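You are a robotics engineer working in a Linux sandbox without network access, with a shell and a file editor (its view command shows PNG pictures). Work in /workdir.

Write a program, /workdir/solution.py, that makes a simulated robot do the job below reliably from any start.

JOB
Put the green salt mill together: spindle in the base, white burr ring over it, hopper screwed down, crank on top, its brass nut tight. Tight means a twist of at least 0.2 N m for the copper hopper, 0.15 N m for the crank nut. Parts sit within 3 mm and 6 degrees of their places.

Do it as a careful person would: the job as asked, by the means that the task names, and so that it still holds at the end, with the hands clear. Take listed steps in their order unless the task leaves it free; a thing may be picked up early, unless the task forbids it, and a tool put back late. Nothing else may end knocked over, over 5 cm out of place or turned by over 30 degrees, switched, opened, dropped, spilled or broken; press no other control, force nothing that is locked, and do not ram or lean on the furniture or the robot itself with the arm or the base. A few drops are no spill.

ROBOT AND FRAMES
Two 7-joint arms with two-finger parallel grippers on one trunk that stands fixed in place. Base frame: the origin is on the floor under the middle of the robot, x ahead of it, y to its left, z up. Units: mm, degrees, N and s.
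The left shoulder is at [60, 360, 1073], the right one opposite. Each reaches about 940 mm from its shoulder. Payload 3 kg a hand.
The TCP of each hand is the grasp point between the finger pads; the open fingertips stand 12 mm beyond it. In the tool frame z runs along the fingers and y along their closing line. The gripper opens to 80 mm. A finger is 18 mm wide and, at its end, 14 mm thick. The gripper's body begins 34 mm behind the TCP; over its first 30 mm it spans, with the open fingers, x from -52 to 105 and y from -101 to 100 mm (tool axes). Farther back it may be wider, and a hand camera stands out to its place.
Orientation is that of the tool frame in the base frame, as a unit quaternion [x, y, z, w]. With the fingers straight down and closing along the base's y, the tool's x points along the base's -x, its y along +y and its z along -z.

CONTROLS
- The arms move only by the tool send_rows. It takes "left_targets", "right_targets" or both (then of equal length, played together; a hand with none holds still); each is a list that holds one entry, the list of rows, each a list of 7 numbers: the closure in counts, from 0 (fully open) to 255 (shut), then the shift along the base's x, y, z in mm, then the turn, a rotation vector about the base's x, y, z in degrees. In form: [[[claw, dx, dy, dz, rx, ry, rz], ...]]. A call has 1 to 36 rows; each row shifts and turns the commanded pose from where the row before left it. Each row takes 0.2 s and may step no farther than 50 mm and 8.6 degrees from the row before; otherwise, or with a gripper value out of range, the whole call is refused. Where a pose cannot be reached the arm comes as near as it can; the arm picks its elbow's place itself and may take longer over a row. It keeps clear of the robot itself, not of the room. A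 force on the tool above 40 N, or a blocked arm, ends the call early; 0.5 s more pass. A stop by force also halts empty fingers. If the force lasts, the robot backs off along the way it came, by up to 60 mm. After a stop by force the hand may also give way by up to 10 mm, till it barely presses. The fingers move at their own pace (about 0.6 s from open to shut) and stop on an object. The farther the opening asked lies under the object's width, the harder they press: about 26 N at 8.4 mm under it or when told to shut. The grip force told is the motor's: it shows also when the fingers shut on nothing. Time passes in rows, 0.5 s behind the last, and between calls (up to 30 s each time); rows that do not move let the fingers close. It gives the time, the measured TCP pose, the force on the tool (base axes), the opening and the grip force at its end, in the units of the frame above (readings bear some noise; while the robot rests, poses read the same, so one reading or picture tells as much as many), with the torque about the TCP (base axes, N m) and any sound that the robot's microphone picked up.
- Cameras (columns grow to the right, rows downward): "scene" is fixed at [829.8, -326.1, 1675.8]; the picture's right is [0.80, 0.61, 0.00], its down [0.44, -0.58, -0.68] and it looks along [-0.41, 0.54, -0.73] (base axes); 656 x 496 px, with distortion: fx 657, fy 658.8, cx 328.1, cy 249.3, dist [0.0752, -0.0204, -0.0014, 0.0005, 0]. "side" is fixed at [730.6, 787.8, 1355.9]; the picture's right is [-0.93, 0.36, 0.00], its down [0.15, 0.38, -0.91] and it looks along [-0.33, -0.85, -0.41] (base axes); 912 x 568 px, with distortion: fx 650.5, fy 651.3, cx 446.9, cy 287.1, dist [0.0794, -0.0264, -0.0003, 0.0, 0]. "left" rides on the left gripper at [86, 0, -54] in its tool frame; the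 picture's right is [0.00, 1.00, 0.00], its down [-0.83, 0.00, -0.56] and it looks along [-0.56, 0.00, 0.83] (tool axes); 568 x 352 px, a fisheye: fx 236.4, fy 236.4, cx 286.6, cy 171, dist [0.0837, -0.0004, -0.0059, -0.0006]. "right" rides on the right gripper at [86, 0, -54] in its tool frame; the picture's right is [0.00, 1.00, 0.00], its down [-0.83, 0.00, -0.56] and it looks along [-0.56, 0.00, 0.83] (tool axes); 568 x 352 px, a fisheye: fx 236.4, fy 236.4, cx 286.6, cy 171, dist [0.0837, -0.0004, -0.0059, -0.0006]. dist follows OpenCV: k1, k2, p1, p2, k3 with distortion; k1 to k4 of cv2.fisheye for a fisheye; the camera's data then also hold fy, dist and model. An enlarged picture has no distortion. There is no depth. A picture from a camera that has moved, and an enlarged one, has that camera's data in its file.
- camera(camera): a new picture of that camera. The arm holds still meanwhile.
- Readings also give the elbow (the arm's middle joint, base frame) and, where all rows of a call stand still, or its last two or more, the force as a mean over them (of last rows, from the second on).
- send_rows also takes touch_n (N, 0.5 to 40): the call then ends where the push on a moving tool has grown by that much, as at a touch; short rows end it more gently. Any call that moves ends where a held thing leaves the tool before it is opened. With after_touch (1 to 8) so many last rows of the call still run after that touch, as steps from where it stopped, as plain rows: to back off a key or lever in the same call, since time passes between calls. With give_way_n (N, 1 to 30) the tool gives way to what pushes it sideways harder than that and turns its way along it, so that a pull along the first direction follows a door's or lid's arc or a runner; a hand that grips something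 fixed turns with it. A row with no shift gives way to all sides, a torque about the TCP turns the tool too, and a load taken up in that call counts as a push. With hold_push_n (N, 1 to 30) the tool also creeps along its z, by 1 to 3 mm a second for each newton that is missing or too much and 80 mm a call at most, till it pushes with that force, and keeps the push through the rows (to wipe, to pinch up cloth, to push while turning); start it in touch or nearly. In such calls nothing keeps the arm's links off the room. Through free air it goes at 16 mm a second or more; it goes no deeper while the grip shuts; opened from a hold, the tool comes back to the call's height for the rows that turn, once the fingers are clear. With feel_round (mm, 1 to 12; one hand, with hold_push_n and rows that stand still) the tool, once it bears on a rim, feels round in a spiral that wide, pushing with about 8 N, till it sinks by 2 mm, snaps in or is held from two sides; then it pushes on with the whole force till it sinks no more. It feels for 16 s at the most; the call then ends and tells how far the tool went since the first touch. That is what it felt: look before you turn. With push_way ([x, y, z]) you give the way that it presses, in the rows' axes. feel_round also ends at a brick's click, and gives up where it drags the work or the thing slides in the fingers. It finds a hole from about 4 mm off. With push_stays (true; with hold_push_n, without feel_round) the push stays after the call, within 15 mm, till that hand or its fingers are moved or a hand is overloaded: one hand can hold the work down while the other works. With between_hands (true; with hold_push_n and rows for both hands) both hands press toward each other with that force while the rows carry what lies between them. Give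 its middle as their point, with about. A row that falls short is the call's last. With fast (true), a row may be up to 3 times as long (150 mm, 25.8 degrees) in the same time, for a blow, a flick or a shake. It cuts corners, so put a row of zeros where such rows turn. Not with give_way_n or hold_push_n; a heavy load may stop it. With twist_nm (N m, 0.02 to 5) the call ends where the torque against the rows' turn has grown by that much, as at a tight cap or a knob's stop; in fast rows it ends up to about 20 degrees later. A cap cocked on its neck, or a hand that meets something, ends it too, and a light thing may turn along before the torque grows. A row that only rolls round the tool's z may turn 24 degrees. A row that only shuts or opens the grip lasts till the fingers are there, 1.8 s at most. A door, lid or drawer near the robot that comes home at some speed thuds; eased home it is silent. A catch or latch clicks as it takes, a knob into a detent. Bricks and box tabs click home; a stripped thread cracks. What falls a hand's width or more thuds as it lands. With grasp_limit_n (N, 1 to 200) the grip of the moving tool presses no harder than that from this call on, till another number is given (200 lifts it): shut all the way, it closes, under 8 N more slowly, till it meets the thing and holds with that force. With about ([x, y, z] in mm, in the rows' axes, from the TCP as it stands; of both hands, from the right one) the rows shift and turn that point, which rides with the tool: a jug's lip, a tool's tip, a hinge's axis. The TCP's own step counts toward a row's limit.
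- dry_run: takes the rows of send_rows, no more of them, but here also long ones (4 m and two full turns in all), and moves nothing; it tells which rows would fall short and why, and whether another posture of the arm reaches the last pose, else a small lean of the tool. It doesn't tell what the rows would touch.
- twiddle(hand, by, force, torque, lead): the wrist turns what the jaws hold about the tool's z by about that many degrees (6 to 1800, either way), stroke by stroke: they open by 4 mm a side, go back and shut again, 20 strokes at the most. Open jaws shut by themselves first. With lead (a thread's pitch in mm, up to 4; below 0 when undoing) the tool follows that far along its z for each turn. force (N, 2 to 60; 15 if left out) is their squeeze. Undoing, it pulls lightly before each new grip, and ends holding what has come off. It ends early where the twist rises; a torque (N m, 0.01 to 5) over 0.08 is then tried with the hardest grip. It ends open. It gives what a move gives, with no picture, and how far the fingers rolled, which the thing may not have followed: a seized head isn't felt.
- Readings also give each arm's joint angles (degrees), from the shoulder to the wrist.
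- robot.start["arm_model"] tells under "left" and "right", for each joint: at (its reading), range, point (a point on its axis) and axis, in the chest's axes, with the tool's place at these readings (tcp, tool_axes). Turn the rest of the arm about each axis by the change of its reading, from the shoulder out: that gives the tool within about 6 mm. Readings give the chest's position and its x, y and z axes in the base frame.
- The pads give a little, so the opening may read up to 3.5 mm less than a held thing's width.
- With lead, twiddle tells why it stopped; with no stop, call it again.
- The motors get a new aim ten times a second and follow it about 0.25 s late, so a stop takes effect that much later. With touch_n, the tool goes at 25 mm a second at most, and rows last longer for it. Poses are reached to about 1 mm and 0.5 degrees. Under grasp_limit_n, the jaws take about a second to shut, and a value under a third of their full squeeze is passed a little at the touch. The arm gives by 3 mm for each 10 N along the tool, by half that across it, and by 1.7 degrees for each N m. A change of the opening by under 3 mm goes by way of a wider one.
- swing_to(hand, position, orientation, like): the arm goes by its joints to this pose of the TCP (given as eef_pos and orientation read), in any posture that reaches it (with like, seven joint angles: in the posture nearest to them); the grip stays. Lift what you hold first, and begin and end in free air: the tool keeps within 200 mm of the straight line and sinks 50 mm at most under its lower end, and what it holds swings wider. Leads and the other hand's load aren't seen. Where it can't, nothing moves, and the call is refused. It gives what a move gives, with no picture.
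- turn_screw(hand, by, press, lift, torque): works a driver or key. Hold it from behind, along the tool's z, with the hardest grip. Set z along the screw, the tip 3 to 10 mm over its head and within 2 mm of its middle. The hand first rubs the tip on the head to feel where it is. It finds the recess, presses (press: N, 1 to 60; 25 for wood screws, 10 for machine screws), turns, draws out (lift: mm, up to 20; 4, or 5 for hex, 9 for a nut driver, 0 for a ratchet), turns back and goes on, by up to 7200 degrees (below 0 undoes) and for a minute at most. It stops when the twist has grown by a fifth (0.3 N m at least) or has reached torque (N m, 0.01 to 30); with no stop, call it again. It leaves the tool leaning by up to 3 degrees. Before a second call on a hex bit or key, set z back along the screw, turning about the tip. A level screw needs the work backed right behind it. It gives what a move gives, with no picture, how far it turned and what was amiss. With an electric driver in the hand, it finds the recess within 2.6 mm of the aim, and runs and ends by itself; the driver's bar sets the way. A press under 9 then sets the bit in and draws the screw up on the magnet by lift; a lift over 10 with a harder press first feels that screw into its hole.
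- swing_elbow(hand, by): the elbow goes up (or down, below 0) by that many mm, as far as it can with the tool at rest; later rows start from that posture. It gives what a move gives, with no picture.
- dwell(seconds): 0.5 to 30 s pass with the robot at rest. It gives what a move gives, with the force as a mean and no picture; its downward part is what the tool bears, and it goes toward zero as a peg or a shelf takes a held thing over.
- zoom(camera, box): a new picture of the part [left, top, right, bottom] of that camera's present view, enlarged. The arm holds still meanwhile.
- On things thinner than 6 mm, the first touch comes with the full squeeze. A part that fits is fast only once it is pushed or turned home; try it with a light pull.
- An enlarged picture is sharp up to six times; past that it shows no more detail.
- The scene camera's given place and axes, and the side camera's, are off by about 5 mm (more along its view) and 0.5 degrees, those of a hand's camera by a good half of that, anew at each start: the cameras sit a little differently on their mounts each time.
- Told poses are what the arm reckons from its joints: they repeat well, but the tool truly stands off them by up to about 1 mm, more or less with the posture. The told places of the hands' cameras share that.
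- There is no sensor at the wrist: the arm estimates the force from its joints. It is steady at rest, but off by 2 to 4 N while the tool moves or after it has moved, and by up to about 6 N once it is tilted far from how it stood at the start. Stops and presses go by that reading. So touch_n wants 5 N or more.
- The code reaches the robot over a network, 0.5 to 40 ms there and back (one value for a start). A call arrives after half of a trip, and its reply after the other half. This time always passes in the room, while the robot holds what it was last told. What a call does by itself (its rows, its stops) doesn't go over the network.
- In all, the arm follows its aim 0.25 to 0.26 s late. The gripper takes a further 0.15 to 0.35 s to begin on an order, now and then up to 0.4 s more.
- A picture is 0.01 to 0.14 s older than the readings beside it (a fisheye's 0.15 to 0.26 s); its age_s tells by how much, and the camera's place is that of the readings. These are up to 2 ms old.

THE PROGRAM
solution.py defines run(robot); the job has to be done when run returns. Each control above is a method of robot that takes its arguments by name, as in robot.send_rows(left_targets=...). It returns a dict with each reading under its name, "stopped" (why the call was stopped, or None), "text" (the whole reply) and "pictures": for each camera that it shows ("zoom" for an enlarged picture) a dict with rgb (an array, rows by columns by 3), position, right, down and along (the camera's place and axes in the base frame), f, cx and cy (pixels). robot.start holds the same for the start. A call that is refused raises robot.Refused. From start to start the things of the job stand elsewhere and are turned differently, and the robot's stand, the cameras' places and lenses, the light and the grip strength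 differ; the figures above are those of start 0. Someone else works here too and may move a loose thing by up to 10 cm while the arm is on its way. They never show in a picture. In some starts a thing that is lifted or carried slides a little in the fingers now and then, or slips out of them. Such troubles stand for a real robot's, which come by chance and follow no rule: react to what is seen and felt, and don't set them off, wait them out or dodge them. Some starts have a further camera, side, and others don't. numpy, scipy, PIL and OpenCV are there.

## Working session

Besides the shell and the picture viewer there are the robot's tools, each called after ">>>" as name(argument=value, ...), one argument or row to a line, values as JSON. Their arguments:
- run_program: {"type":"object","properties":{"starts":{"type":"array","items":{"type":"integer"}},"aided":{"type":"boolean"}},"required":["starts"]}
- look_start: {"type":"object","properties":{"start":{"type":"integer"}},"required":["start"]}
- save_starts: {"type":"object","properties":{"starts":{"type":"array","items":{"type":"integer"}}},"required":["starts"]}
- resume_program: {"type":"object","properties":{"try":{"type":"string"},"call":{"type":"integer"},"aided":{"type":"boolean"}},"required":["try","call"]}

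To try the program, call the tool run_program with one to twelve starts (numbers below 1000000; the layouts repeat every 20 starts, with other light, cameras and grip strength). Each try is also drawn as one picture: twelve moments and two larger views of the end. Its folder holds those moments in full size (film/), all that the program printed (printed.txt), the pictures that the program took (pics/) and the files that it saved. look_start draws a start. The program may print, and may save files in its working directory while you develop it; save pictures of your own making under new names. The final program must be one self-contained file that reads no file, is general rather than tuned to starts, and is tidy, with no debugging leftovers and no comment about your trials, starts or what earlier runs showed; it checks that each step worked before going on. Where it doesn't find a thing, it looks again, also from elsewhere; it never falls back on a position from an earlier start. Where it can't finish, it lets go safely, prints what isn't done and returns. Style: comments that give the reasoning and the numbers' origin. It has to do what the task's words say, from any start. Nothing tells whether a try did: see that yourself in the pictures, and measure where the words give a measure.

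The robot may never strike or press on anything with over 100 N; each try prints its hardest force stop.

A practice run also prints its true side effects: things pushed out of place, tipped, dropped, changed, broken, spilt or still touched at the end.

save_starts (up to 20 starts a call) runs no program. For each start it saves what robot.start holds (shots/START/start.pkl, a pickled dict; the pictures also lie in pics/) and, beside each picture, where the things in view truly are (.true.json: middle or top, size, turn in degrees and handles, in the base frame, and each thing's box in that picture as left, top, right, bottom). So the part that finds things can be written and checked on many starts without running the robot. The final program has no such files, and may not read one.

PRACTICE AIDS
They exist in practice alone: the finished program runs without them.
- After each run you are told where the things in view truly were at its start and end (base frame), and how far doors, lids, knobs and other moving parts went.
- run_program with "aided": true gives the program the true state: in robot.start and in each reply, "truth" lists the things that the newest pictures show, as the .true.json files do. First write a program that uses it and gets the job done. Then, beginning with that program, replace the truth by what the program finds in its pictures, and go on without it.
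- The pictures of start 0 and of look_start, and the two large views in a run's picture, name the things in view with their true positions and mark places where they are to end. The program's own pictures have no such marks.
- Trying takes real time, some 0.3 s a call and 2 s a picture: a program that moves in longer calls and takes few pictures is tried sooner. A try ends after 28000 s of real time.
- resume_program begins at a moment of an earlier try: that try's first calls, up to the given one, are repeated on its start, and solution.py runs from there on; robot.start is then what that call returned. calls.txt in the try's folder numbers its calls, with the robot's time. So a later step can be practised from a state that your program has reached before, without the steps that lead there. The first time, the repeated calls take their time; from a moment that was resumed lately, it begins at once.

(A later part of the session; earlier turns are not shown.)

>>> run_program(
  starts=[2,10,14,17],
  aided=true,
)

```text
start 2: the program ran to its end; ended at 41 s after 19 calls; force stops 0; side effects: none; picture: runs/036_start2/film.png
truly, at the start (base frame, mm): salt mill base middle [488.0, 90.0, 953.0], turned -97.0 degrees; burr spindle middle [434.0, 160.0, 928.0], turned -85.0 degrees; burr ring middle [546.0, -53.0, 929.0], turned 55.0 degrees; mill crank middle [426.0, 271.0, 937.0], turned 86.0 degrees; copper hopper middle [457.0, -93.0, 955.0], turned -55.0 degrees; crank nut middle [569.0, 316.0, 926.0], turned -123.0 degrees; spindle block middle [507.0, 230.0, 928.0], turned -96.0 degrees; cooling rack middle [755.0, 440.0, 927.0], turned -90.0 degrees; dinner plate middle [745.0, 80.0, 930.0], turned -90.0 degrees
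truly, at the end (base frame, mm): salt mill base middle [488.0, 90.0, 953.0], turned -97.0 degrees; burr spindle middle [434.0, 160.0, 928.0], turned -85.0 degrees; burr ring middle [546.0, -53.0, 929.0], turned 55.0 degrees; mill crank middle [426.0, 271.0, 937.0], turned 86.0 degrees; copper hopper middle [457.0, -93.0, 955.0], turned -55.0 degrees; crank nut middle [569.0, 316.0, 926.0], turned -123.0 degrees; spindle block middle [507.0, 230.0, 928.0], turned -96.0 degrees
spindle: no hand gets at the spindle
spindle: no hand gets at the spindle
spindle: no hand gets at the spindle
spindle: no hand gets at the spindle
spindle: no hand gets at the spindle
spindle: no hand gets at the spindle
spindle: no hand gets at the spindle
spindle: no hand gets at the spindle
Gave up: the spindle could not be mounted. Not done: spindle, burr ring, hopper, crank, nut

start 10: the program crashed; ended at 853 s after 452 calls; force stops 0; side effects: none; picture: runs/036_start10/film.png
truly, at the start (base frame, mm): salt mill base middle [581.0, 167.0, 953.0], turned 6.0 degrees; burr spindle middle [490.0, -4.0, 976.0], turned -39.0 degrees; burr ring middle [587.0, 58.0, 929.0], turned 4.0 degrees; mill crank middle [458.0, 172.0, 937.0], turned 138.0 degrees; copper hopper middle [572.0, -14.0, 955.0], turned 97.0 degrees; crank nut middle [498.0, 56.0, 926.0], turned 94.0 degrees; spindle block middle [597.0, 275.0, 928.0], turned -90.0 degrees; dinner plate middle [795.0, 130.0, 930.0], turned -90.0 degrees; kitchen roll middle [995.0, 15.0, 1033.0], turned -90.0 degrees
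truly, at the end (base frame, mm): salt mill base middle [581.0, 168.0, 953.0], turned -8.0 degrees; burr spindle middle [581.0, 168.0, 1019.0], turned -29.0 degrees; burr ring middle [580.0, 168.0, 985.0], turned 92.0 degrees; mill crank middle [618.0, 190.0, 1073.0], turned 31.0 degrees; copper hopper middle [581.0, 168.0, 1015.0], turned 91.0 degrees; crank nut middle [498.0, 56.0, 926.0], turned 94.0 degrees; spindle block middle [597.0, 275.0, 928.0], turned -90.0 degrees; dinner plate middle [795.0, 130.0, 930.0], turned -90.0 degrees; end drawer middle [625.0, 178.0, 770.0], slid to 0.0 (shut 0.0, open 400.0); cooling rack middle [805.0, 490.0, 927.0], turned -90.0 degrees
truly, parts that move: end drawer slides from 0 (shut) to 400 (open) mm: 0 at the start, 0 to 0 on the way, 0 at the end
burr ring: as it is held, the burr ring cannot be brought to the mill
hopper: the left arm was stopped: stopped in row 20 (left hand): the held thing left the tool; the commanded pose is now the measured one
hopper: the hopper cannot be lined up with the mill
hopper: the hopper left the fingers
hopper: the hopper stays 1.7 mm above its seat
Traceback (most recent call last):
  File "solution.py", line 1624, in run
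    job.mount(part)
    ~~~~~~~~~^^^^^^
  File "solution.py", line 1689, in g
    log(f"[{self.arms[0].readings['time_s']} cpu {time.process_time():.0f}] {name}",*[x.name for x in a if hasattr(x,'name')]); r=f(self,*a,**k)
                                                                                                                                  ~^^^^^^^^^^^^^
  File "solution.py", line 1597, in mount
    self.check_seat(part)
    ~~~~~~~~~~~~~~~^^^^^^
  File "solution.py", line 1689, in g
    log(f"[{self.arms[0].readings['time_s']} cpu {time.process_time():.0f}] {name}",*[x.name for x in a if hasattr(x,'name')]); r=f(self,*a,**k)
                                                                                                                                  ~^^^^^^^^^^^^^
  File "solution.py", line 1476, in check_seat
    pose = self.see_rider(self.over_mill(), part)
  File "solution.py", line 1712, in g
    del arm.look
        ^^^^^^^^
AttributeError: 'Arm' object has no attribute 'look'

start 14: the program crashed; ended at 468 s after 250 calls; force stops 0; side effects: none; picture: runs/036_start14/film.png
truly, at the start (base frame, mm): salt mill base middle [571.0, -22.0, 953.0], turned -124.0 degrees; burr spindle middle [751.0, 87.0, 976.0], turned 106.0 degrees; burr ring middle [385.0, -38.0, 929.0], turned -1.0 degrees; mill crank middle [642.0, 159.0, 937.0], turned -12.0 degrees; copper hopper middle [556.0, 119.0, 955.0], turned 49.0 degrees; crank nut middle [460.0, 6.0, 926.0], turned -86.0 degrees; spindle block middle [687.0, 55.0, 928.0], turned -135.0 degrees; dinner plate middle [725.0, -187.0, 930.0], turned -135.0 degrees; kitchen roll middle [785.0, -410.0, 1033.0], turned -135.0 degrees
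truly, at the end (base frame, mm): salt mill base middle [570.0, -22.0, 953.0], turned -139.0 degrees; burr spindle middle [571.0, -22.0, 1019.0], turned 77.0 degrees; burr ring middle [571.0, -22.0, 985.0], turned -24.0 degrees; mill crank middle [602.0, -51.0, 1073.0], turned -43.0 degrees; copper hopper middle [570.0, -22.0, 1015.0], turned -41.0 degrees; crank nut middle [460.0, 6.0, 926.0], turned -86.0 degrees; spindle block middle [687.0, 55.0, 928.0], turned -135.0 degrees; dinner plate middle [725.0, -187.0, 930.0], turned -135.0 degrees; end drawer middle [638.0, -33.0, 770.0], slid to 0.0 (shut 0.0, open 400.0)
truly, parts that move: end drawer slides from 0 (shut) to 400 (open) mm: 0 at the start, 0 to 0 on the way, 0 at the end; linen drawer slides from 0 (shut) to 400 (open) mm: 0 at the start, 0 to 0 on the way, 0 at the end
burr ring: the burr ring is no longer there
Traceback (most recent call last):
  File "solution.py", line 1624, in run
    job.mount(part)
    ~~~~~~~~~^^^^^^
  File "solution.py", line 1689, in g
    log(f"[{self.arms[0].readings['time_s']} cpu {time.process_time():.0f}] {name}",*[x.name for x in a if hasattr(x,'name')]); r=f(self,*a,**k)
                                                                                                                                  ~^^^^^^^^^^^^^
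  File "solution.py", line 1597, in mount
    self.check_seat(part)
    ~~~~~~~~~~~~~~~^^^^^^
  File "solution.py", line 1689, in g
    log(f"[{self.arms[0].readings['time_s']} cpu {time.process_time():.0f}] {name}",*[x.name for x in a if hasattr(x,'name')]); r=f(self,*a,**k)
                                                                                                                                  ~^^^^^^^^^^^^^
  File "solution.py", line 1476, in check_seat
    pose = self.see_rider(self.over_mill(), part)
  File "solution.py", line 1712, in g
    del arm.look
        ^^^^^^^^
AttributeError: 'Arm' object has no attribute 'look'

start 17: the program crashed; ended at 531 s after 301 calls; force stops 0; side effects: none; picture: runs/036_start17/film.png
truly, at the start (base frame, mm): salt mill base middle [507.0, 100.0, 953.0], turned -90.0 degrees; burr spindle middle [445.0, 160.0, 928.0], turned -70.0 degrees; burr ring middle [437.0, 5.0, 929.0], turned 86.0 degrees; mill crank middle [443.0, 291.0, 937.0], turned 126.0 degrees; copper hopper middle [549.0, -33.0, 955.0], turned -34.0 degrees; crank nut middle [416.0, 125.0, 926.0], turned 70.0 degrees; spindle block middle [549.0, 226.0, 928.0], turned -89.0 degrees; cooling rack middle [755.0, 440.0, 927.0], turned -90.0 degrees; dinner plate middle [745.0, 80.0, 930.0], turned -90.0 degrees; kitchen roll middle [945.0, -35.0, 1033.0], turned -90.0 degrees
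truly, at the end (base frame, mm): salt mill base middle [507.0, 101.0, 953.0], turned -100.0 degrees; burr spindle middle [507.0, 101.0, 1019.0], turned 13.0 degrees; burr ring middle [506.0, 100.0, 985.0], turned 94.0 degrees; mill crank middle [548.0, 110.0, 1073.0], turned 13.0 degrees; copper hopper middle [507.0, 101.0, 1015.0], turned -105.0 degrees; crank nut middle [416.0, 125.0, 926.0], turned 70.0 degrees; spindle block middle [549.0, 226.0, 928.0], turned -89.0 degrees; dinner plate middle [745.0, 80.0, 930.0], turned -90.0 degrees; end drawer middle [575.0, 128.0, 770.0], slid to 0.0 (shut 0.0, open 400.0)
truly, parts that move: end drawer slides from 0 (shut) to 400 (open) mm: 0 at the start, 0 to 0 on the way, 0 at the end
spindle: the spindle caught 14 mm above its place
Traceback (most recent call last):
  File "solution.py", line 1624, in run
    job.mount(part)
    ~~~~~~~~~^^^^^^
  File "solution.py", line 1689, in g
    log(f"[{self.arms[0].readings['time_s']} cpu {time.process_time():.0f}] {name}",*[x.name for x in a if hasattr(x,'name')]); r=f(self,*a,**k)
                                                                                                                                  ~^^^^^^^^^^^^^
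  File "solution.py", line 1597, in mount
    self.check_seat(part)
    ~~~~~~~~~~~~~~~^^^^^^
  File "solution.py", line 1689, in g
    log(f"[{self.arms[0].readings['time_s']} cpu {time.process_time():.0f}] {name}",*[x.name for x in a if hasattr(x,'name')]); r=f(self,*a,**k)
                                                                                                                                  ~^^^^^^^^^^^^^
  File "solution.py", line 1476, in check_seat
    pose = self.see_rider(self.over_mill(), part)
  File "solution.py", line 1712, in g
    del arm.look
        ^^^^^^^^
AttributeError: 'Arm' object has no attribute 'look'
```

```bash
cd /workdir; ls; wc -l src/*; cat dev2.py; cat build.sh; cat lg.sh
```

```text
ba.py
ba2.py
ba3.py
build.sh
dev.py
dev2.py
devtail.py
e1.py
e10.py
e11.py
e12.py
e13.py
e14.py
e2.py
e3.py
e4.py
e5.py
e6.py
e7.py
e8.py
e9.py
ed.py
exp30.py
exp_lib.py
fits.py
geo.pkl
idx.json
lg.sh
lib.py
mont.py
off.py
ov.py
pics
runs
sheet.py
shots
solution.py
src
start0
survey.py
t1.py
t10.py
t2.py
t3.py
t4.py
t5.py
t6.py
t7.py
t9.py
tl.py
v
vis0.py
   10 src/0_head.py
  192 src/1_geometry.py
  139 src/2_shapes.py
  289 src/3_vision.py
  218 src/4_arm.py
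  142 src/5_table.py
  638 src/6_job.py
 1628 total


# ======================= dev hooks =======================
import pickle, time
LOG=[]; TRUTH={}; LASTV=[None]; SEEN={}
def dev_draw(view,items,tag=''):
    im=(255*(view.rgb/255)**.7).astype(np.uint8)
    for (shape,pose),col in zip(items,[(255,0,0),(0,255,255),(255,0,255),(255,255,0)]*3):
        P,_=view.edges_of(shape,pose)
        for u in view.project(pose(P)): cv2.circle(im,tuple(np.round(u*16).astype(int).tolist()),12,col,-1,cv2.LINE_AA,4)
    cv2.putText(im,tag,(4,im.shape[0]-8),0,.55,(255,0,0),1)
    LOG.append(tag); cv2.imwrite(f'fit_{len(LOG):03d}.jpg',im[...,::-1])
def nm(shape):
    return next((k for k,v in globals().items() if v is shape),'MILL' if shape.bodies else 'pads')
def ps(p): return f"{np.round(p.p,1).tolist()} ax{np.round(np.degrees(np.arcsin(np.clip(p.axis[:2],-1,1))),1).tolist()}{' up' if p.axis[2]>.5 else ' down' if p.axis[2]<-.5 else ' side'} yaw{bearing(p.R[:,0]):.1f}"
_LF=open('log.txt','w')
def log(*a): _LF.write(' '.join(map(str,a))+'\n'); _LF.flush()
_print=print
def print(*a): _print(*a); log('!!',*a)
import sys
_fit=fit
def fit(shape,guess,views,*a,**k):
    p,s=_fit(shape,guess,views,*a,**k); names=[sys._getframe(i).f_code.co_name for i in (1,2,3)]
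    if 'candidates' in names or 'spot_base' in names: return p,s
    who=next(n for n in names if n not in('fit','locate','slid'))
    log(f'    fit#{len(LOG)+1} {who} {nm(shape)} {ps(p)} s={s:.2f} moved {np.round(p.p-guess.p,1).tolist()}')
    dev_draw(views[-1],[(shape,p)],f'{len(LOG)+1} {who} {nm(shape)} {s:.2f}'); return p,s
_cand=Table.candidates
def candidates(self,part,views,tilt,**k):
    t=time.process_time(); r=_cand(self,part,views,tilt,**k); log(f'    cand {part.name} tilt {tilt}:',[(round(s,2),np.round(p.p[:2]).tolist()) for s,p in r[:4]],f'{time.process_time()-t:.1f}s'); return r
Table.candidates=candidates
_call=Arm.call
def call(self,control,**a):
    r=_call(self,control,**a)
    o={k:v for k,v in a.items() if not k.endswith('targets')}
    extra=[l for l in r['text'].split('\n') if not l.startswith(('left','right','chest','time_s'))]
    if r.get('stopped') or extra or (o and control!='dwell'):
        log(f"    [{r.get('time_s')}] {self.name} {control} {o} -> {self.pose.p.tolist()} yaw {self.yaw_of(self.pose):.0f} tilt {angle_between(self.pose.axis,-EZ):.0f} w={self.width} gf={self.readings[self.name+'_grip_force']} F={self.force.tolist()} Tz={self.torque[2]} | {' / '.join(extra)[:260]}")
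    return r
Arm.call=call
_zoom=Arm.zoom
def zoom(self,middle,half):
    rb=self.robot; z=rb.zoom
    class P:
        def __getattr__(s,n): return getattr(rb,n)
        def zoom(s,**k):
            r=z(**k); ch=[]; SEEN.clear()
            for t in r.get('truth',[]):
                v=(t['centre'],t.get('tilt')); n=t['name'].split()[-1]
                if n in TRUTH and (np.abs(np.subtract(TRUTH[n][0],v[0])).max()>=1 or TRUTH[n][1]!=v[1]): ch.append((n,v[0],t.get('yaw'),v[1]))
                TRUTH[n]=v; SEEN[n]=t
            if ch: log('    truth',ch)
            return r
    self.robot=P()
    try: LASTV[0]=_zoom(self,middle,half); return LASTV[0]
    finally: self.robot=rb
Arm.zoom=zoom
def _trace(name):
    f=getattr(Job,name)
    def g(self,*a,**k):
        log(f"[{self.arms[0].readings['time_s']} cpu {time.process_time():.0f}] {name}",*[x.name for x in a if hasattr(x,'name')]); r=f(self,*a,**k)
        if name=='plan_grasp': log('    ->',r[0].name,np.round(r[1].p,1).tolist(),f'yaw {r[0].yaw_of(r[1]):.0f} tilt {-np.degrees(np.arcsin(r[1].R[2,0])):.0f}')
        if name=='see_held': log('    held',ps(a[0].held))
        return r
    setattr(Job,name,g)
for _n in 'mount pick plan_grasp insert see_held check_seat screw_down block_crank recover go_to_lookout put_down'.split():
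    if hasattr(Job,_n): _trace(_n)

_NS=[0]
def _dump(name):
    f=getattr(Job,name); pp=lambda q:(q.p.copy(),q.R.copy())
    def g(self,arm,*a):
        t=self.table
        rec=dict(method=name,args=[x.name for x in a],arm=arm.name,part=arm.part and arm.part.name,held=arm.part and pp(arm.held),
                 middle=t.middle.copy(),places={k.name:pp(v) for k,v in t.places.items()},riders={k.name:pp(v) for k,v in t.riders.items()},nfixed=len(t.mill.shape.bodies)-1)
        first=[]; look=arm.look
        def lk(*b):
            v=look(*b)
            if not first: first.append(1); rec.update(png=cv2.imencode('.png',v.rgb)[1],camera=pp(v.camera),tool=pp(v.tool),focal=v.focal,centre=v.centre,width=arm.width,truth=dict(SEEN),pose=pp(arm.pose))
            return v
        arm.look=lk
        try: r=f(self,arm,*a)
        finally:
            del arm.look
            if first: _NS[0]+=1; pickle.dump(rec,open(f'see_{_NS[0]:03d}.pkl','wb'))
        n={'burr ring':'ring'}
        if name=='see_held':
            k=n.get(arm.part.name,arm.part.name); tr=rec['truth'].get(k); now=Pose(*rec['tool'])@arm.held; was=Pose(*rec['tool'])@Pose(*rec['held'])
            if tr: log(f'  HELD {k} true-est {np.round(np.array(tr["centre"])-now(arm.part.middle),1).tolist()} true-prior {np.round(np.array(tr["centre"])-was(arm.part.middle),1).tolist()} tilt true {tr.get("tilt")} est {angle_between(now.axis,EZ):.1f}')
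        return r
    setattr(Job,name,g)
for _n in 'see_held see_mill see_rider see_spindle_end see_loose see_crank'.split(): _dump(_n)
#!/bin/bash
cd /workdir; cat src/*.py "$@" > solution.py; cat src/*.py > lib.py
#!/bin/bash
# lg.sh RUN START [from-pattern] [n]
f=/workdir/runs/$(printf %03d $1)_start$2/log.txt
awk -v p="${3:-.}" '$0~p{f=1} f' $f | grep -v "touch_n': 10} .*| *$\| review \|cand \| search \| see_held [A-Z]\|    held " | head -${4:-50} | cut -c1-${5:-230}
```

```bash
cd /workdir; cat src/0_head.py src/1_geometry.py src/2_shapes.py
```

```text
"""Put the salt mill together: spindle, burr ring, hopper, crank, nut."""
import itertools

import cv2
import numpy as np
from scipy.spatial.transform import Rotation

EX, EY, EZ = np.eye(3)


# ---------------------------------------------------------------------------
# Poses
# ---------------------------------------------------------------------------

def unit(v):
    v = np.asarray(v, float)
    return v / np.maximum(np.linalg.norm(v, axis=-1, keepdims=True), 1e-9)


def turn(vector):
    """Rotation matrix (or a stack of them) of a rotation vector in degrees."""
    return Rotation.from_rotvec(np.array(vector, float), degrees=True).as_matrix()


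def turn_of(matrix):
    return Rotation.from_matrix(matrix).as_rotvec(degrees=True)


def angle_between(a, b):
    return float(np.degrees(np.arccos(np.clip(unit(a) @ unit(b), -1, 1))))


def swing(a, b):
    """The shortest rotation that takes direction a to direction b."""
    return turn(unit(np.cross(a, b)) * angle_between(a, b))


def bearing(v):
    return float(np.degrees(np.arctan2(v[1], v[0])))


def heading(degrees):
    return turn(EZ * degrees) @ EX


def wrap(angle, period=360.0):
    return (angle + period / 2) % period - period / 2


def apart(a, b):
    """Distance seen from above."""
    return float(np.hypot(a[0] - b[0], a[1] - b[1]))


class Pose:
    """A place p and axes R. Called with points, it takes them to the parent frame."""

    def __init__(self, p=(0, 0, 0), R=np.eye(3)):
        self.p, self.R = np.array(p, float), np.array(R, float)

    def __call__(self, points):
        return np.asarray(points, float) @ self.R.T + self.p

    def __matmul__(self, other):
        return Pose(self(other.p), self.R @ other.R)

    def inverse(self):
        return Pose(-self.R.T @ self.p, self.R.T)

    def shifted(self, by):
        return Pose(self.p + by, self.R)

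    def turned(self, vector, about):
        R = turn(vector)
        return Pose(R @ (self.p - about) + about, R @ self.R)

    @property
    def axis(self):
        return self.R[:, 2]


def raised(pose, height):
    """The pose at that height, if it is lower."""
    return pose.shifted(EZ * max(0, height - pose.p[2]))


def turn_between(a, b):
    return float(np.linalg.norm(turn_of(a.R @ b.R.T)))


# ---------------------------------------------------------------------------
# What the parts look like (mm; each in its own frame, z up from its foot).
# All sizes were measured from enlarged hand camera pictures.
# ---------------------------------------------------------------------------

class Shape:
    """A thing as the edges that a camera sees of it.

    bodies: (x, outline) of solids of revolution; they hide what is behind them
    rims:   (x, radius, z) of circular edges
    flanks: (x, r0, z0, r1, z1) of cylinders and cones, seen by their two sides
    lines:  (from, to) of straight edges
    boxes:  (low corner, high corner) of further solids
    """
    CELL = 0.125

    def __init__(self, bodies=(), rims=(), flanks=(), lines=(), boxes=()):
        self.bodies, self.rims, self.flanks = list(bodies), list(rims), list(flanks)
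        self.boxes = boxes
        self.sections = [(x, self._filled(outline)) for x, outline in bodies]
        self.cloud = self._surface()
        points, tangents = [np.zeros((0, 3))], [np.zeros((0, 3))]
        for x, r, z in rims:
            a = np.linspace(0, 2 * np.pi, int(np.clip(4 * r, 12, 100)), endpoint=False)
            points.append(np.c_[x + r * np.cos(a), r * np.sin(a), z + 0 * a])
            tangents.append(np.c_[-np.sin(a), np.cos(a), 0 * a])
        for a, b in lines:
            along = self._along(a, b)
            points.append(along[0])
            tangents.append(along[1])
        self.points, self.tangents = np.vstack(points), np.vstack(tangents)

    @staticmethod
    def _along(a, b):
        a, b = np.array(a, float), np.array(b, float)
        n = int(np.clip(np.linalg.norm(b - a) / 1.2, 5, 40))
        return a + (np.arange(n)[:, None] + 1) / (n + 1) * (b - a), np.tile(unit(b - a), (n, 1))

    def _filled(self, outline):
        """The body's section, shrunk by 0.4 mm so that it does not hide its own edges."""
        corners = np.round(np.array(outline) / self.CELL).astype(np.int32)
        width, height = corners.max(0) + 2
        half = cv2.fillPoly(np.zeros((height, width), np.uint8), [corners], 1)
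        whole = cv2.erode(np.hstack([half[:, ::-1], half]), np.ones((7, 7)), borderValue=0)
        return whole[:, width:] > 0

    def _surface(self):
        """Points about 5 mm apart all over the solids, for judging clearance."""
        points = [np.zeros((0, 3))]
        for x, outline in self.bodies:
            for a, b in zip(outline, outline[1:] + outline[:1]):
                for r, z in np.linspace(a, b, 1 + int(np.hypot(*np.subtract(a, b)) / 5), False):
                    around = np.linspace(0, 2 * np.pi, 4 + int(1.3 * r), False)
                    points.append(np.c_[x + r * np.cos(around), r * np.sin(around), z + 0 * around])
        for low, high in self.boxes:
            points.append(list(itertools.product(np.linspace(low[0], high[0], 15),
                                                 *zip(low[1:], high[1:]))))
        return np.vstack(points)

    def topped(self, other, height):
        """This shape with another round one on the same axis, its foot at that height."""
        return Shape(
            self.bodies + [(x, [(r, z + height) for r, z in outline]) for x, outline in other.bodies],
            self.rims + [(x, r, z + height) for x, r, z in other.rims],
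            self.flanks + [(x, r0, z0 + height, r1, z1 + height) for x, r0, z0, r1, z1 in other.flanks])

    def hides(self, points, eye):
        way = unit(eye - points)
        hidden = np.zeros(len(points), bool)
        for x, section in self.sections:
            nearest = ((np.array([x, 0, 0]) - points)[:, :2] * way[:, :2]).sum(1)
            nearest /= np.maximum((way[:, :2] ** 2).sum(1), 1e-6)
            first = np.clip(nearest - 90, 0.5, 60)
            steps = (first[:, None] + np.arange(0, 150, 0.75))[..., None]
            q = (points[:, None] + steps * way[:, None]).astype(np.float32) / self.CELL
            r = np.hypot(q[..., 0] - x / self.CELL, q[..., 1]).astype(int)
            z = q[..., 2].astype(int)
            hidden |= section[np.clip(z, 0, len(section) - 1),
                              np.minimum(r, section.shape[1] - 1)].any(1)
        for low, high in self.boxes:
            with np.errstate(divide="ignore", invalid="ignore"):
                a, b = (np.array(low) - points) / way, (np.array(high) - points) / way
            enters, leaves = np.minimum(a, b).max(1), np.maximum(a, b).min(1)
            hidden |= leaves > np.maximum(enters, 0) + 0.5
        return hidden

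    def edges(self, pose, eye, blockers=()):
        """Points and tangents, in the shape's frame, of the edges in sight of the eye."""
        own_eye = pose.inverse()(eye)
        points, tangents = [self.points], [self.tangents]
        for x, r0, z0, r1, z1 in self.flanks:
            dx, dy, height = own_eye - (x, 0, z0)
            grazing = (r0 + (r1 - r0) * height / (z1 - z0)) / max(np.hypot(dx, dy), 1e-6)
            for side in (-1, 1) if abs(grazing) < 1 else ():
                a = np.arctan2(dy, dx) + side * np.arccos(grazing)
                along = self._along((x + r0 * np.cos(a), r0 * np.sin(a), z0),
                                    (x + r1 * np.cos(a), r1 * np.sin(a), z1))
                points.append(along[0])
                tangents.append(along[1])
        points, tangents = np.vstack(points), np.vstack(tangents)
        seen = ~self.hides(points, own_eye)
        for shape, place in blockers:
            seen &= ~shape.hides((place.inverse() @ pose)(points), place.inverse()(eye))
        return points[seen], tangents[seen]


def hexagon(across_flats, z):
    """Its edges; two of them lie across x."""
    corners = [heading(30 + 60 * k) * across_flats / np.sqrt(3) + EZ * z for k in range(7)]
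    return list(zip(corners, corners[1:]))


BASE = Shape(
    bodies=[(0, [(0, 0), (54, 0), (55, 1), (55, 9), (40, 22), (32, 40), (32, 59), (25, 59),
                 (25, 69), (24, 70), (21.5, 70), (20.5, 69), (20.5, 56), (5.5, 56), (4.3, 55),
                 (4.3, 40), (0, 40)])],
    rims=[(0, 54.7, 0.8), (0, 54.9, 9.2), (0, 31.9, 59), (0, 25, 68.9), (0, 24, 70),
          (0, 21.5, 70), (0, 20.4, 68.9), (0, 20.5, 56), (0, 5.5, 56), (0, 4.3, 54.9)],
    flanks=[(0, 32, 40, 32, 59)])
SPINDLE = Shape(
    bodies=[(0, [(0, 0), (3, 0), (4, 1), (4, 13), (15, 13), (8, 33), (6, 33), (6, 97.6),
                 (4, 97.6), (4, 107), (3, 107), (3, 115.6), (2, 116.7), (0, 116.7)])],
    rims=[(0, 15.05, 13.1), (0, 6, 33), (0, 6, 97.6), (0, 4.3, 106.7), (0, 1.9, 116.7)],
    flanks=[(0, 4, 1, 4, 13), (0, 15, 13, 9.3, 33), (0, 6, 33, 6, 97.6),
            (0, 4.3, 97.6, 4.3, 106), (0, 2.9, 108, 2.9, 115)])
RING = Shape(
    bodies=[(0, [(15.5, 0), (19, 0), (20, 1), (20, 21), (19.3, 22), (16, 22), (12, 12)])],
    rims=[(0, 20, 1), (0, 20, 21), (0, 19.3, 22), (0, 15.95, 22)],
    flanks=[(0, 20, 1, 20, 21)])
HOPPER = Shape(
    bodies=[(0, [(25.5, 0), (29, 0), (29, 17), (27.5, 20), (27.5, 70), (28.5, 72), (27.8, 74),
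                 (25.7, 74), (25.7, 30), (16, 14), (25.5, 12)])],
    rims=[(0, 29, 0), (0, 28.45, 71.9), (0, 27.8, 74), (0, 25.75, 74), (0, 10.5, 74),
          (0, 6.6, 74)],
    flanks=[(0, 29, 0, 29, 17), (0, 27.45, 20, 27.45, 70)])
NUT = Shape(
    bodies=[(0, [(0, 0), (12, 0), (12, 12), (7, 17), (0, 17)])],
    rims=[(0, 12, 0.8), (0, 12, 12), (0, 7, 17)],
    flanks=[(0, 12, 1, 12, 12)])
# The spindle's upper end alone: shaft, hexagon and threaded tip.
SPINDLE_END = Shape(
    bodies=[(0, [(0, 60), (6, 60), (6, 97.6), (4.1, 97.6), (4.1, 106.5), (2.9, 107.6),
                 (2.9, 115.6), (2, 116.7), (0, 116.7)])],
    rims=[(0, 6, 97.6), (0, 2, 116.7)],
    flanks=[(0, 6, 90, 6, 97.6), (0, 2.9, 108, 2.9, 115)],
    lines=hexagon(8.1, 97.7) + hexagon(8.1, 106.7) + hexagon(6.7, 107.7)
    + [(corner, corner + 9 * EZ) for corner, _ in hexagon(8.1, 97.7)])
# The crank's frame is at its hub, x along its arm.
KNOB_X = 80.0
CRANK = Shape(
    bodies=[(0, [(4.5, 0), (11, 0), (11, 10.2), (4.5, 10.2)]),
            (KNOB_X, [(0, 4), (6.5, 4), (7, 12), (11.3, 19), (11.3, 31), (6, 37), (0, 38)])],
    boxes=[((8, -5.7, 0.3), (86.7, 5.7, 3.9))],
    rims=[(0, 10.95, 0), (0, 10.95, 10.2), (KNOB_X, 11.3, 31)],
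    flanks=[(0, 10.95, 0, 10.95, 10.2), (KNOB_X, 11.3, 20, 11.3, 31)],
    lines=hexagon(8.4, 10.2)
    + [((10, y, z), (87, y, z)) for y in (-6, 6) for z in (0, 4.2)]
    + [((87.1, -6, z), (87.1, 6, z)) for z in (0, 4.2)])
HUB = Shape(CRANK.bodies[:1], CRANK.rims[:2], CRANK.flanks[:1])


class Part:
    """A part of the mill.

    tint:  its colour against the table's as log(red / green), log(blue / green)
    width: what the fingers close on
    grips: how far up from its foot the middle of the pads may be, the best first
    entry: the height of its foot over the table just before it meets the mill
    lands: that height once it bears on the mill, and seat: in the finished mill
    play:  how far off the axis it may be and still find its way in
    lying: the tilt at which it rests on its side
    """

    def __init__(self, name, shape, tint, width=0, grips=(), entry=0, lands=0, seat=0, play=0,
                 lying=None):
        self.name, self.shape, self.tint, self.lying = name, shape, tint, lying
        self.width, self.grips = width, grips
        self.entry, self.lands, self.seat, self.play = entry, lands, seat, play
        self.round = not any(x for x, _ in shape.bodies)
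        self.middle = (shape.cloud.min(0) + shape.cloud.max(0)) / 2
        self.radius = float(np.linalg.norm(shape.cloud - self.middle, axis=1).max())
        self.height = float(shape.cloud[:, 2].max())
        # True shapes match 0.7 to 0.95 of their edges and chance arrangements under 0.5;
        # the mirroring spindle and the mill with its faint rims match less, truly and by chance.
        self.sure = 0.45 if name in ("spindle", "mill") else 0.55

    def resting(self, tilt):
        """Its pose when it rests at that tilt with its middle over the origin."""
        pose = Pose(R=turn(EY * tilt))
        return pose.shifted(-np.r_[pose(self.middle)[:2], pose(self.shape.cloud)[:, 2].min()])


GREEN, COPPER, BRASS, PLAIN = (-0.37, -0.29), (0.44, -0.39), (0.18, -0.52), (0.02, -0.03)
# The spindle's cone stands on the pocket's floor (56), its pin 13 below; the ring is on that
# floor too; the hopper on the shoulder; the crank on the shaft's end; the nut on the crank.
# Hopper and nut land on their threads, 3.2 turns of 2 mm and 5.5 turns of 1 mm above their seats.
spindle = Part("spindle", SPINDLE, PLAIN, 12, (86, 76, 66, 56), 63, 43, 43, 2.2, lying=96.1)
ring = Part("burr ring", RING, PLAIN, 40, (20, 15), 76, 56, 56, 1.0, lying=90)
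hopper = Part("hopper", HOPPER, COPPER, 55, (61,), 100, 66, 59.5, 1.0, lying=90.4)
crank = Part("crank", CRANK, PLAIN, 22, (8,), 164, 140.6, 140.6, 0.9)
nut = Part("nut", NUT, BRASS, 24, (8,), 165, 156.3, 150.8, 1.0, lying=90)
PARTS = (spindle, ring, hopper, crank, nut)

# The dark pads run from 5 mm behind the TCP to the fingertips, so their middle is here:
PAD_MIDDLE = 3.5


def pad_edges(width):
    """The outlines of both pads as the hand's camera sees them, in the tool frame."""
    lines = [((8.75, 9.3, -5.2), (8.75, 9.3, 7.8)), ((8.75, 8.15, -5.2), (-8.75, 8.15, -5.2)),
             ((-8.75, 1, -5.2), (-8.75, 8.15, -5.2)), ((8.75, 1, -5.2), (8.75, 8.15, -5.2)),
             ((8.75, 2, 9.85), (8.75, 12, 9.85))]
    return Shape(lines=[[(x, side * (width / 2 + y), z) for x, y, z in line]
                        for line in lines for side in (-1, 1)])


# Boxes in the tool frame: the palm; then a box on its side, the camera, its stalk, the wrist.
PALM = [((-21, -102, -100), (21, 102, -35)), ((-28, -102, -100), (28, 102, -52))]
BODY = PALM + [((-53, -18, -84), (-21, 18, -43)), ((68, -16, -76), (106, 16, -34)),
               ((28, -8, -100), (70, 8, -62)), ((-45, -32, -300), (45, 32, -98)),
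               ((-32, -70, -300), (32, 95, -98))]


def fingers(width):
    boxes = []
    for side in (-1, 1):
        for x, y0, y1, z0, z1 in ((9, 0, 14, -5, 12), (11, 8, 27, -35, -5)):
            ys = sorted((side * (width / 2 + y0), side * (width / 2 + y1)))
            boxes.append(((-x, ys[0], z0), (x, ys[1], z1)))
    return boxes


def low_points(width):
    """Points under each fingertip and under the box on the palm, with 3 mm to spare."""
    def grid(xs, ys, z):
        return np.array(list(itertools.product(np.linspace(*xs, 6), np.linspace(*ys, 6), [z])))
    return [grid((-12, 12), (side * width / 2, side * (width / 2 + 18)), 12) for side in (-1, 1)] \
        + [grid((-60, -40), (-22, 22), -44)]


def corners(boxes):
    return np.array([corner for low, high in boxes for corner in itertools.product(*zip(low, high))])


def gap(boxes, hands, cloud):
    """The least distance (up to 25 mm) from a cloud of points to the boxes of a hand's poses."""
    low, high = np.array(boxes, np.float32).transpose(1, 0, 2)
    points = np.vstack([hand.inverse()(cloud) for hand in hands]).astype(np.float32)
    points = points[((points > low.min(0) - 25) & (points < high.max(0) + 25)).all(1), None]
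    outside = np.maximum(np.maximum(low - points, points - high), 0)
    return float(np.sqrt((outside ** 2).sum(2).min(initial=25 ** 2)))
```

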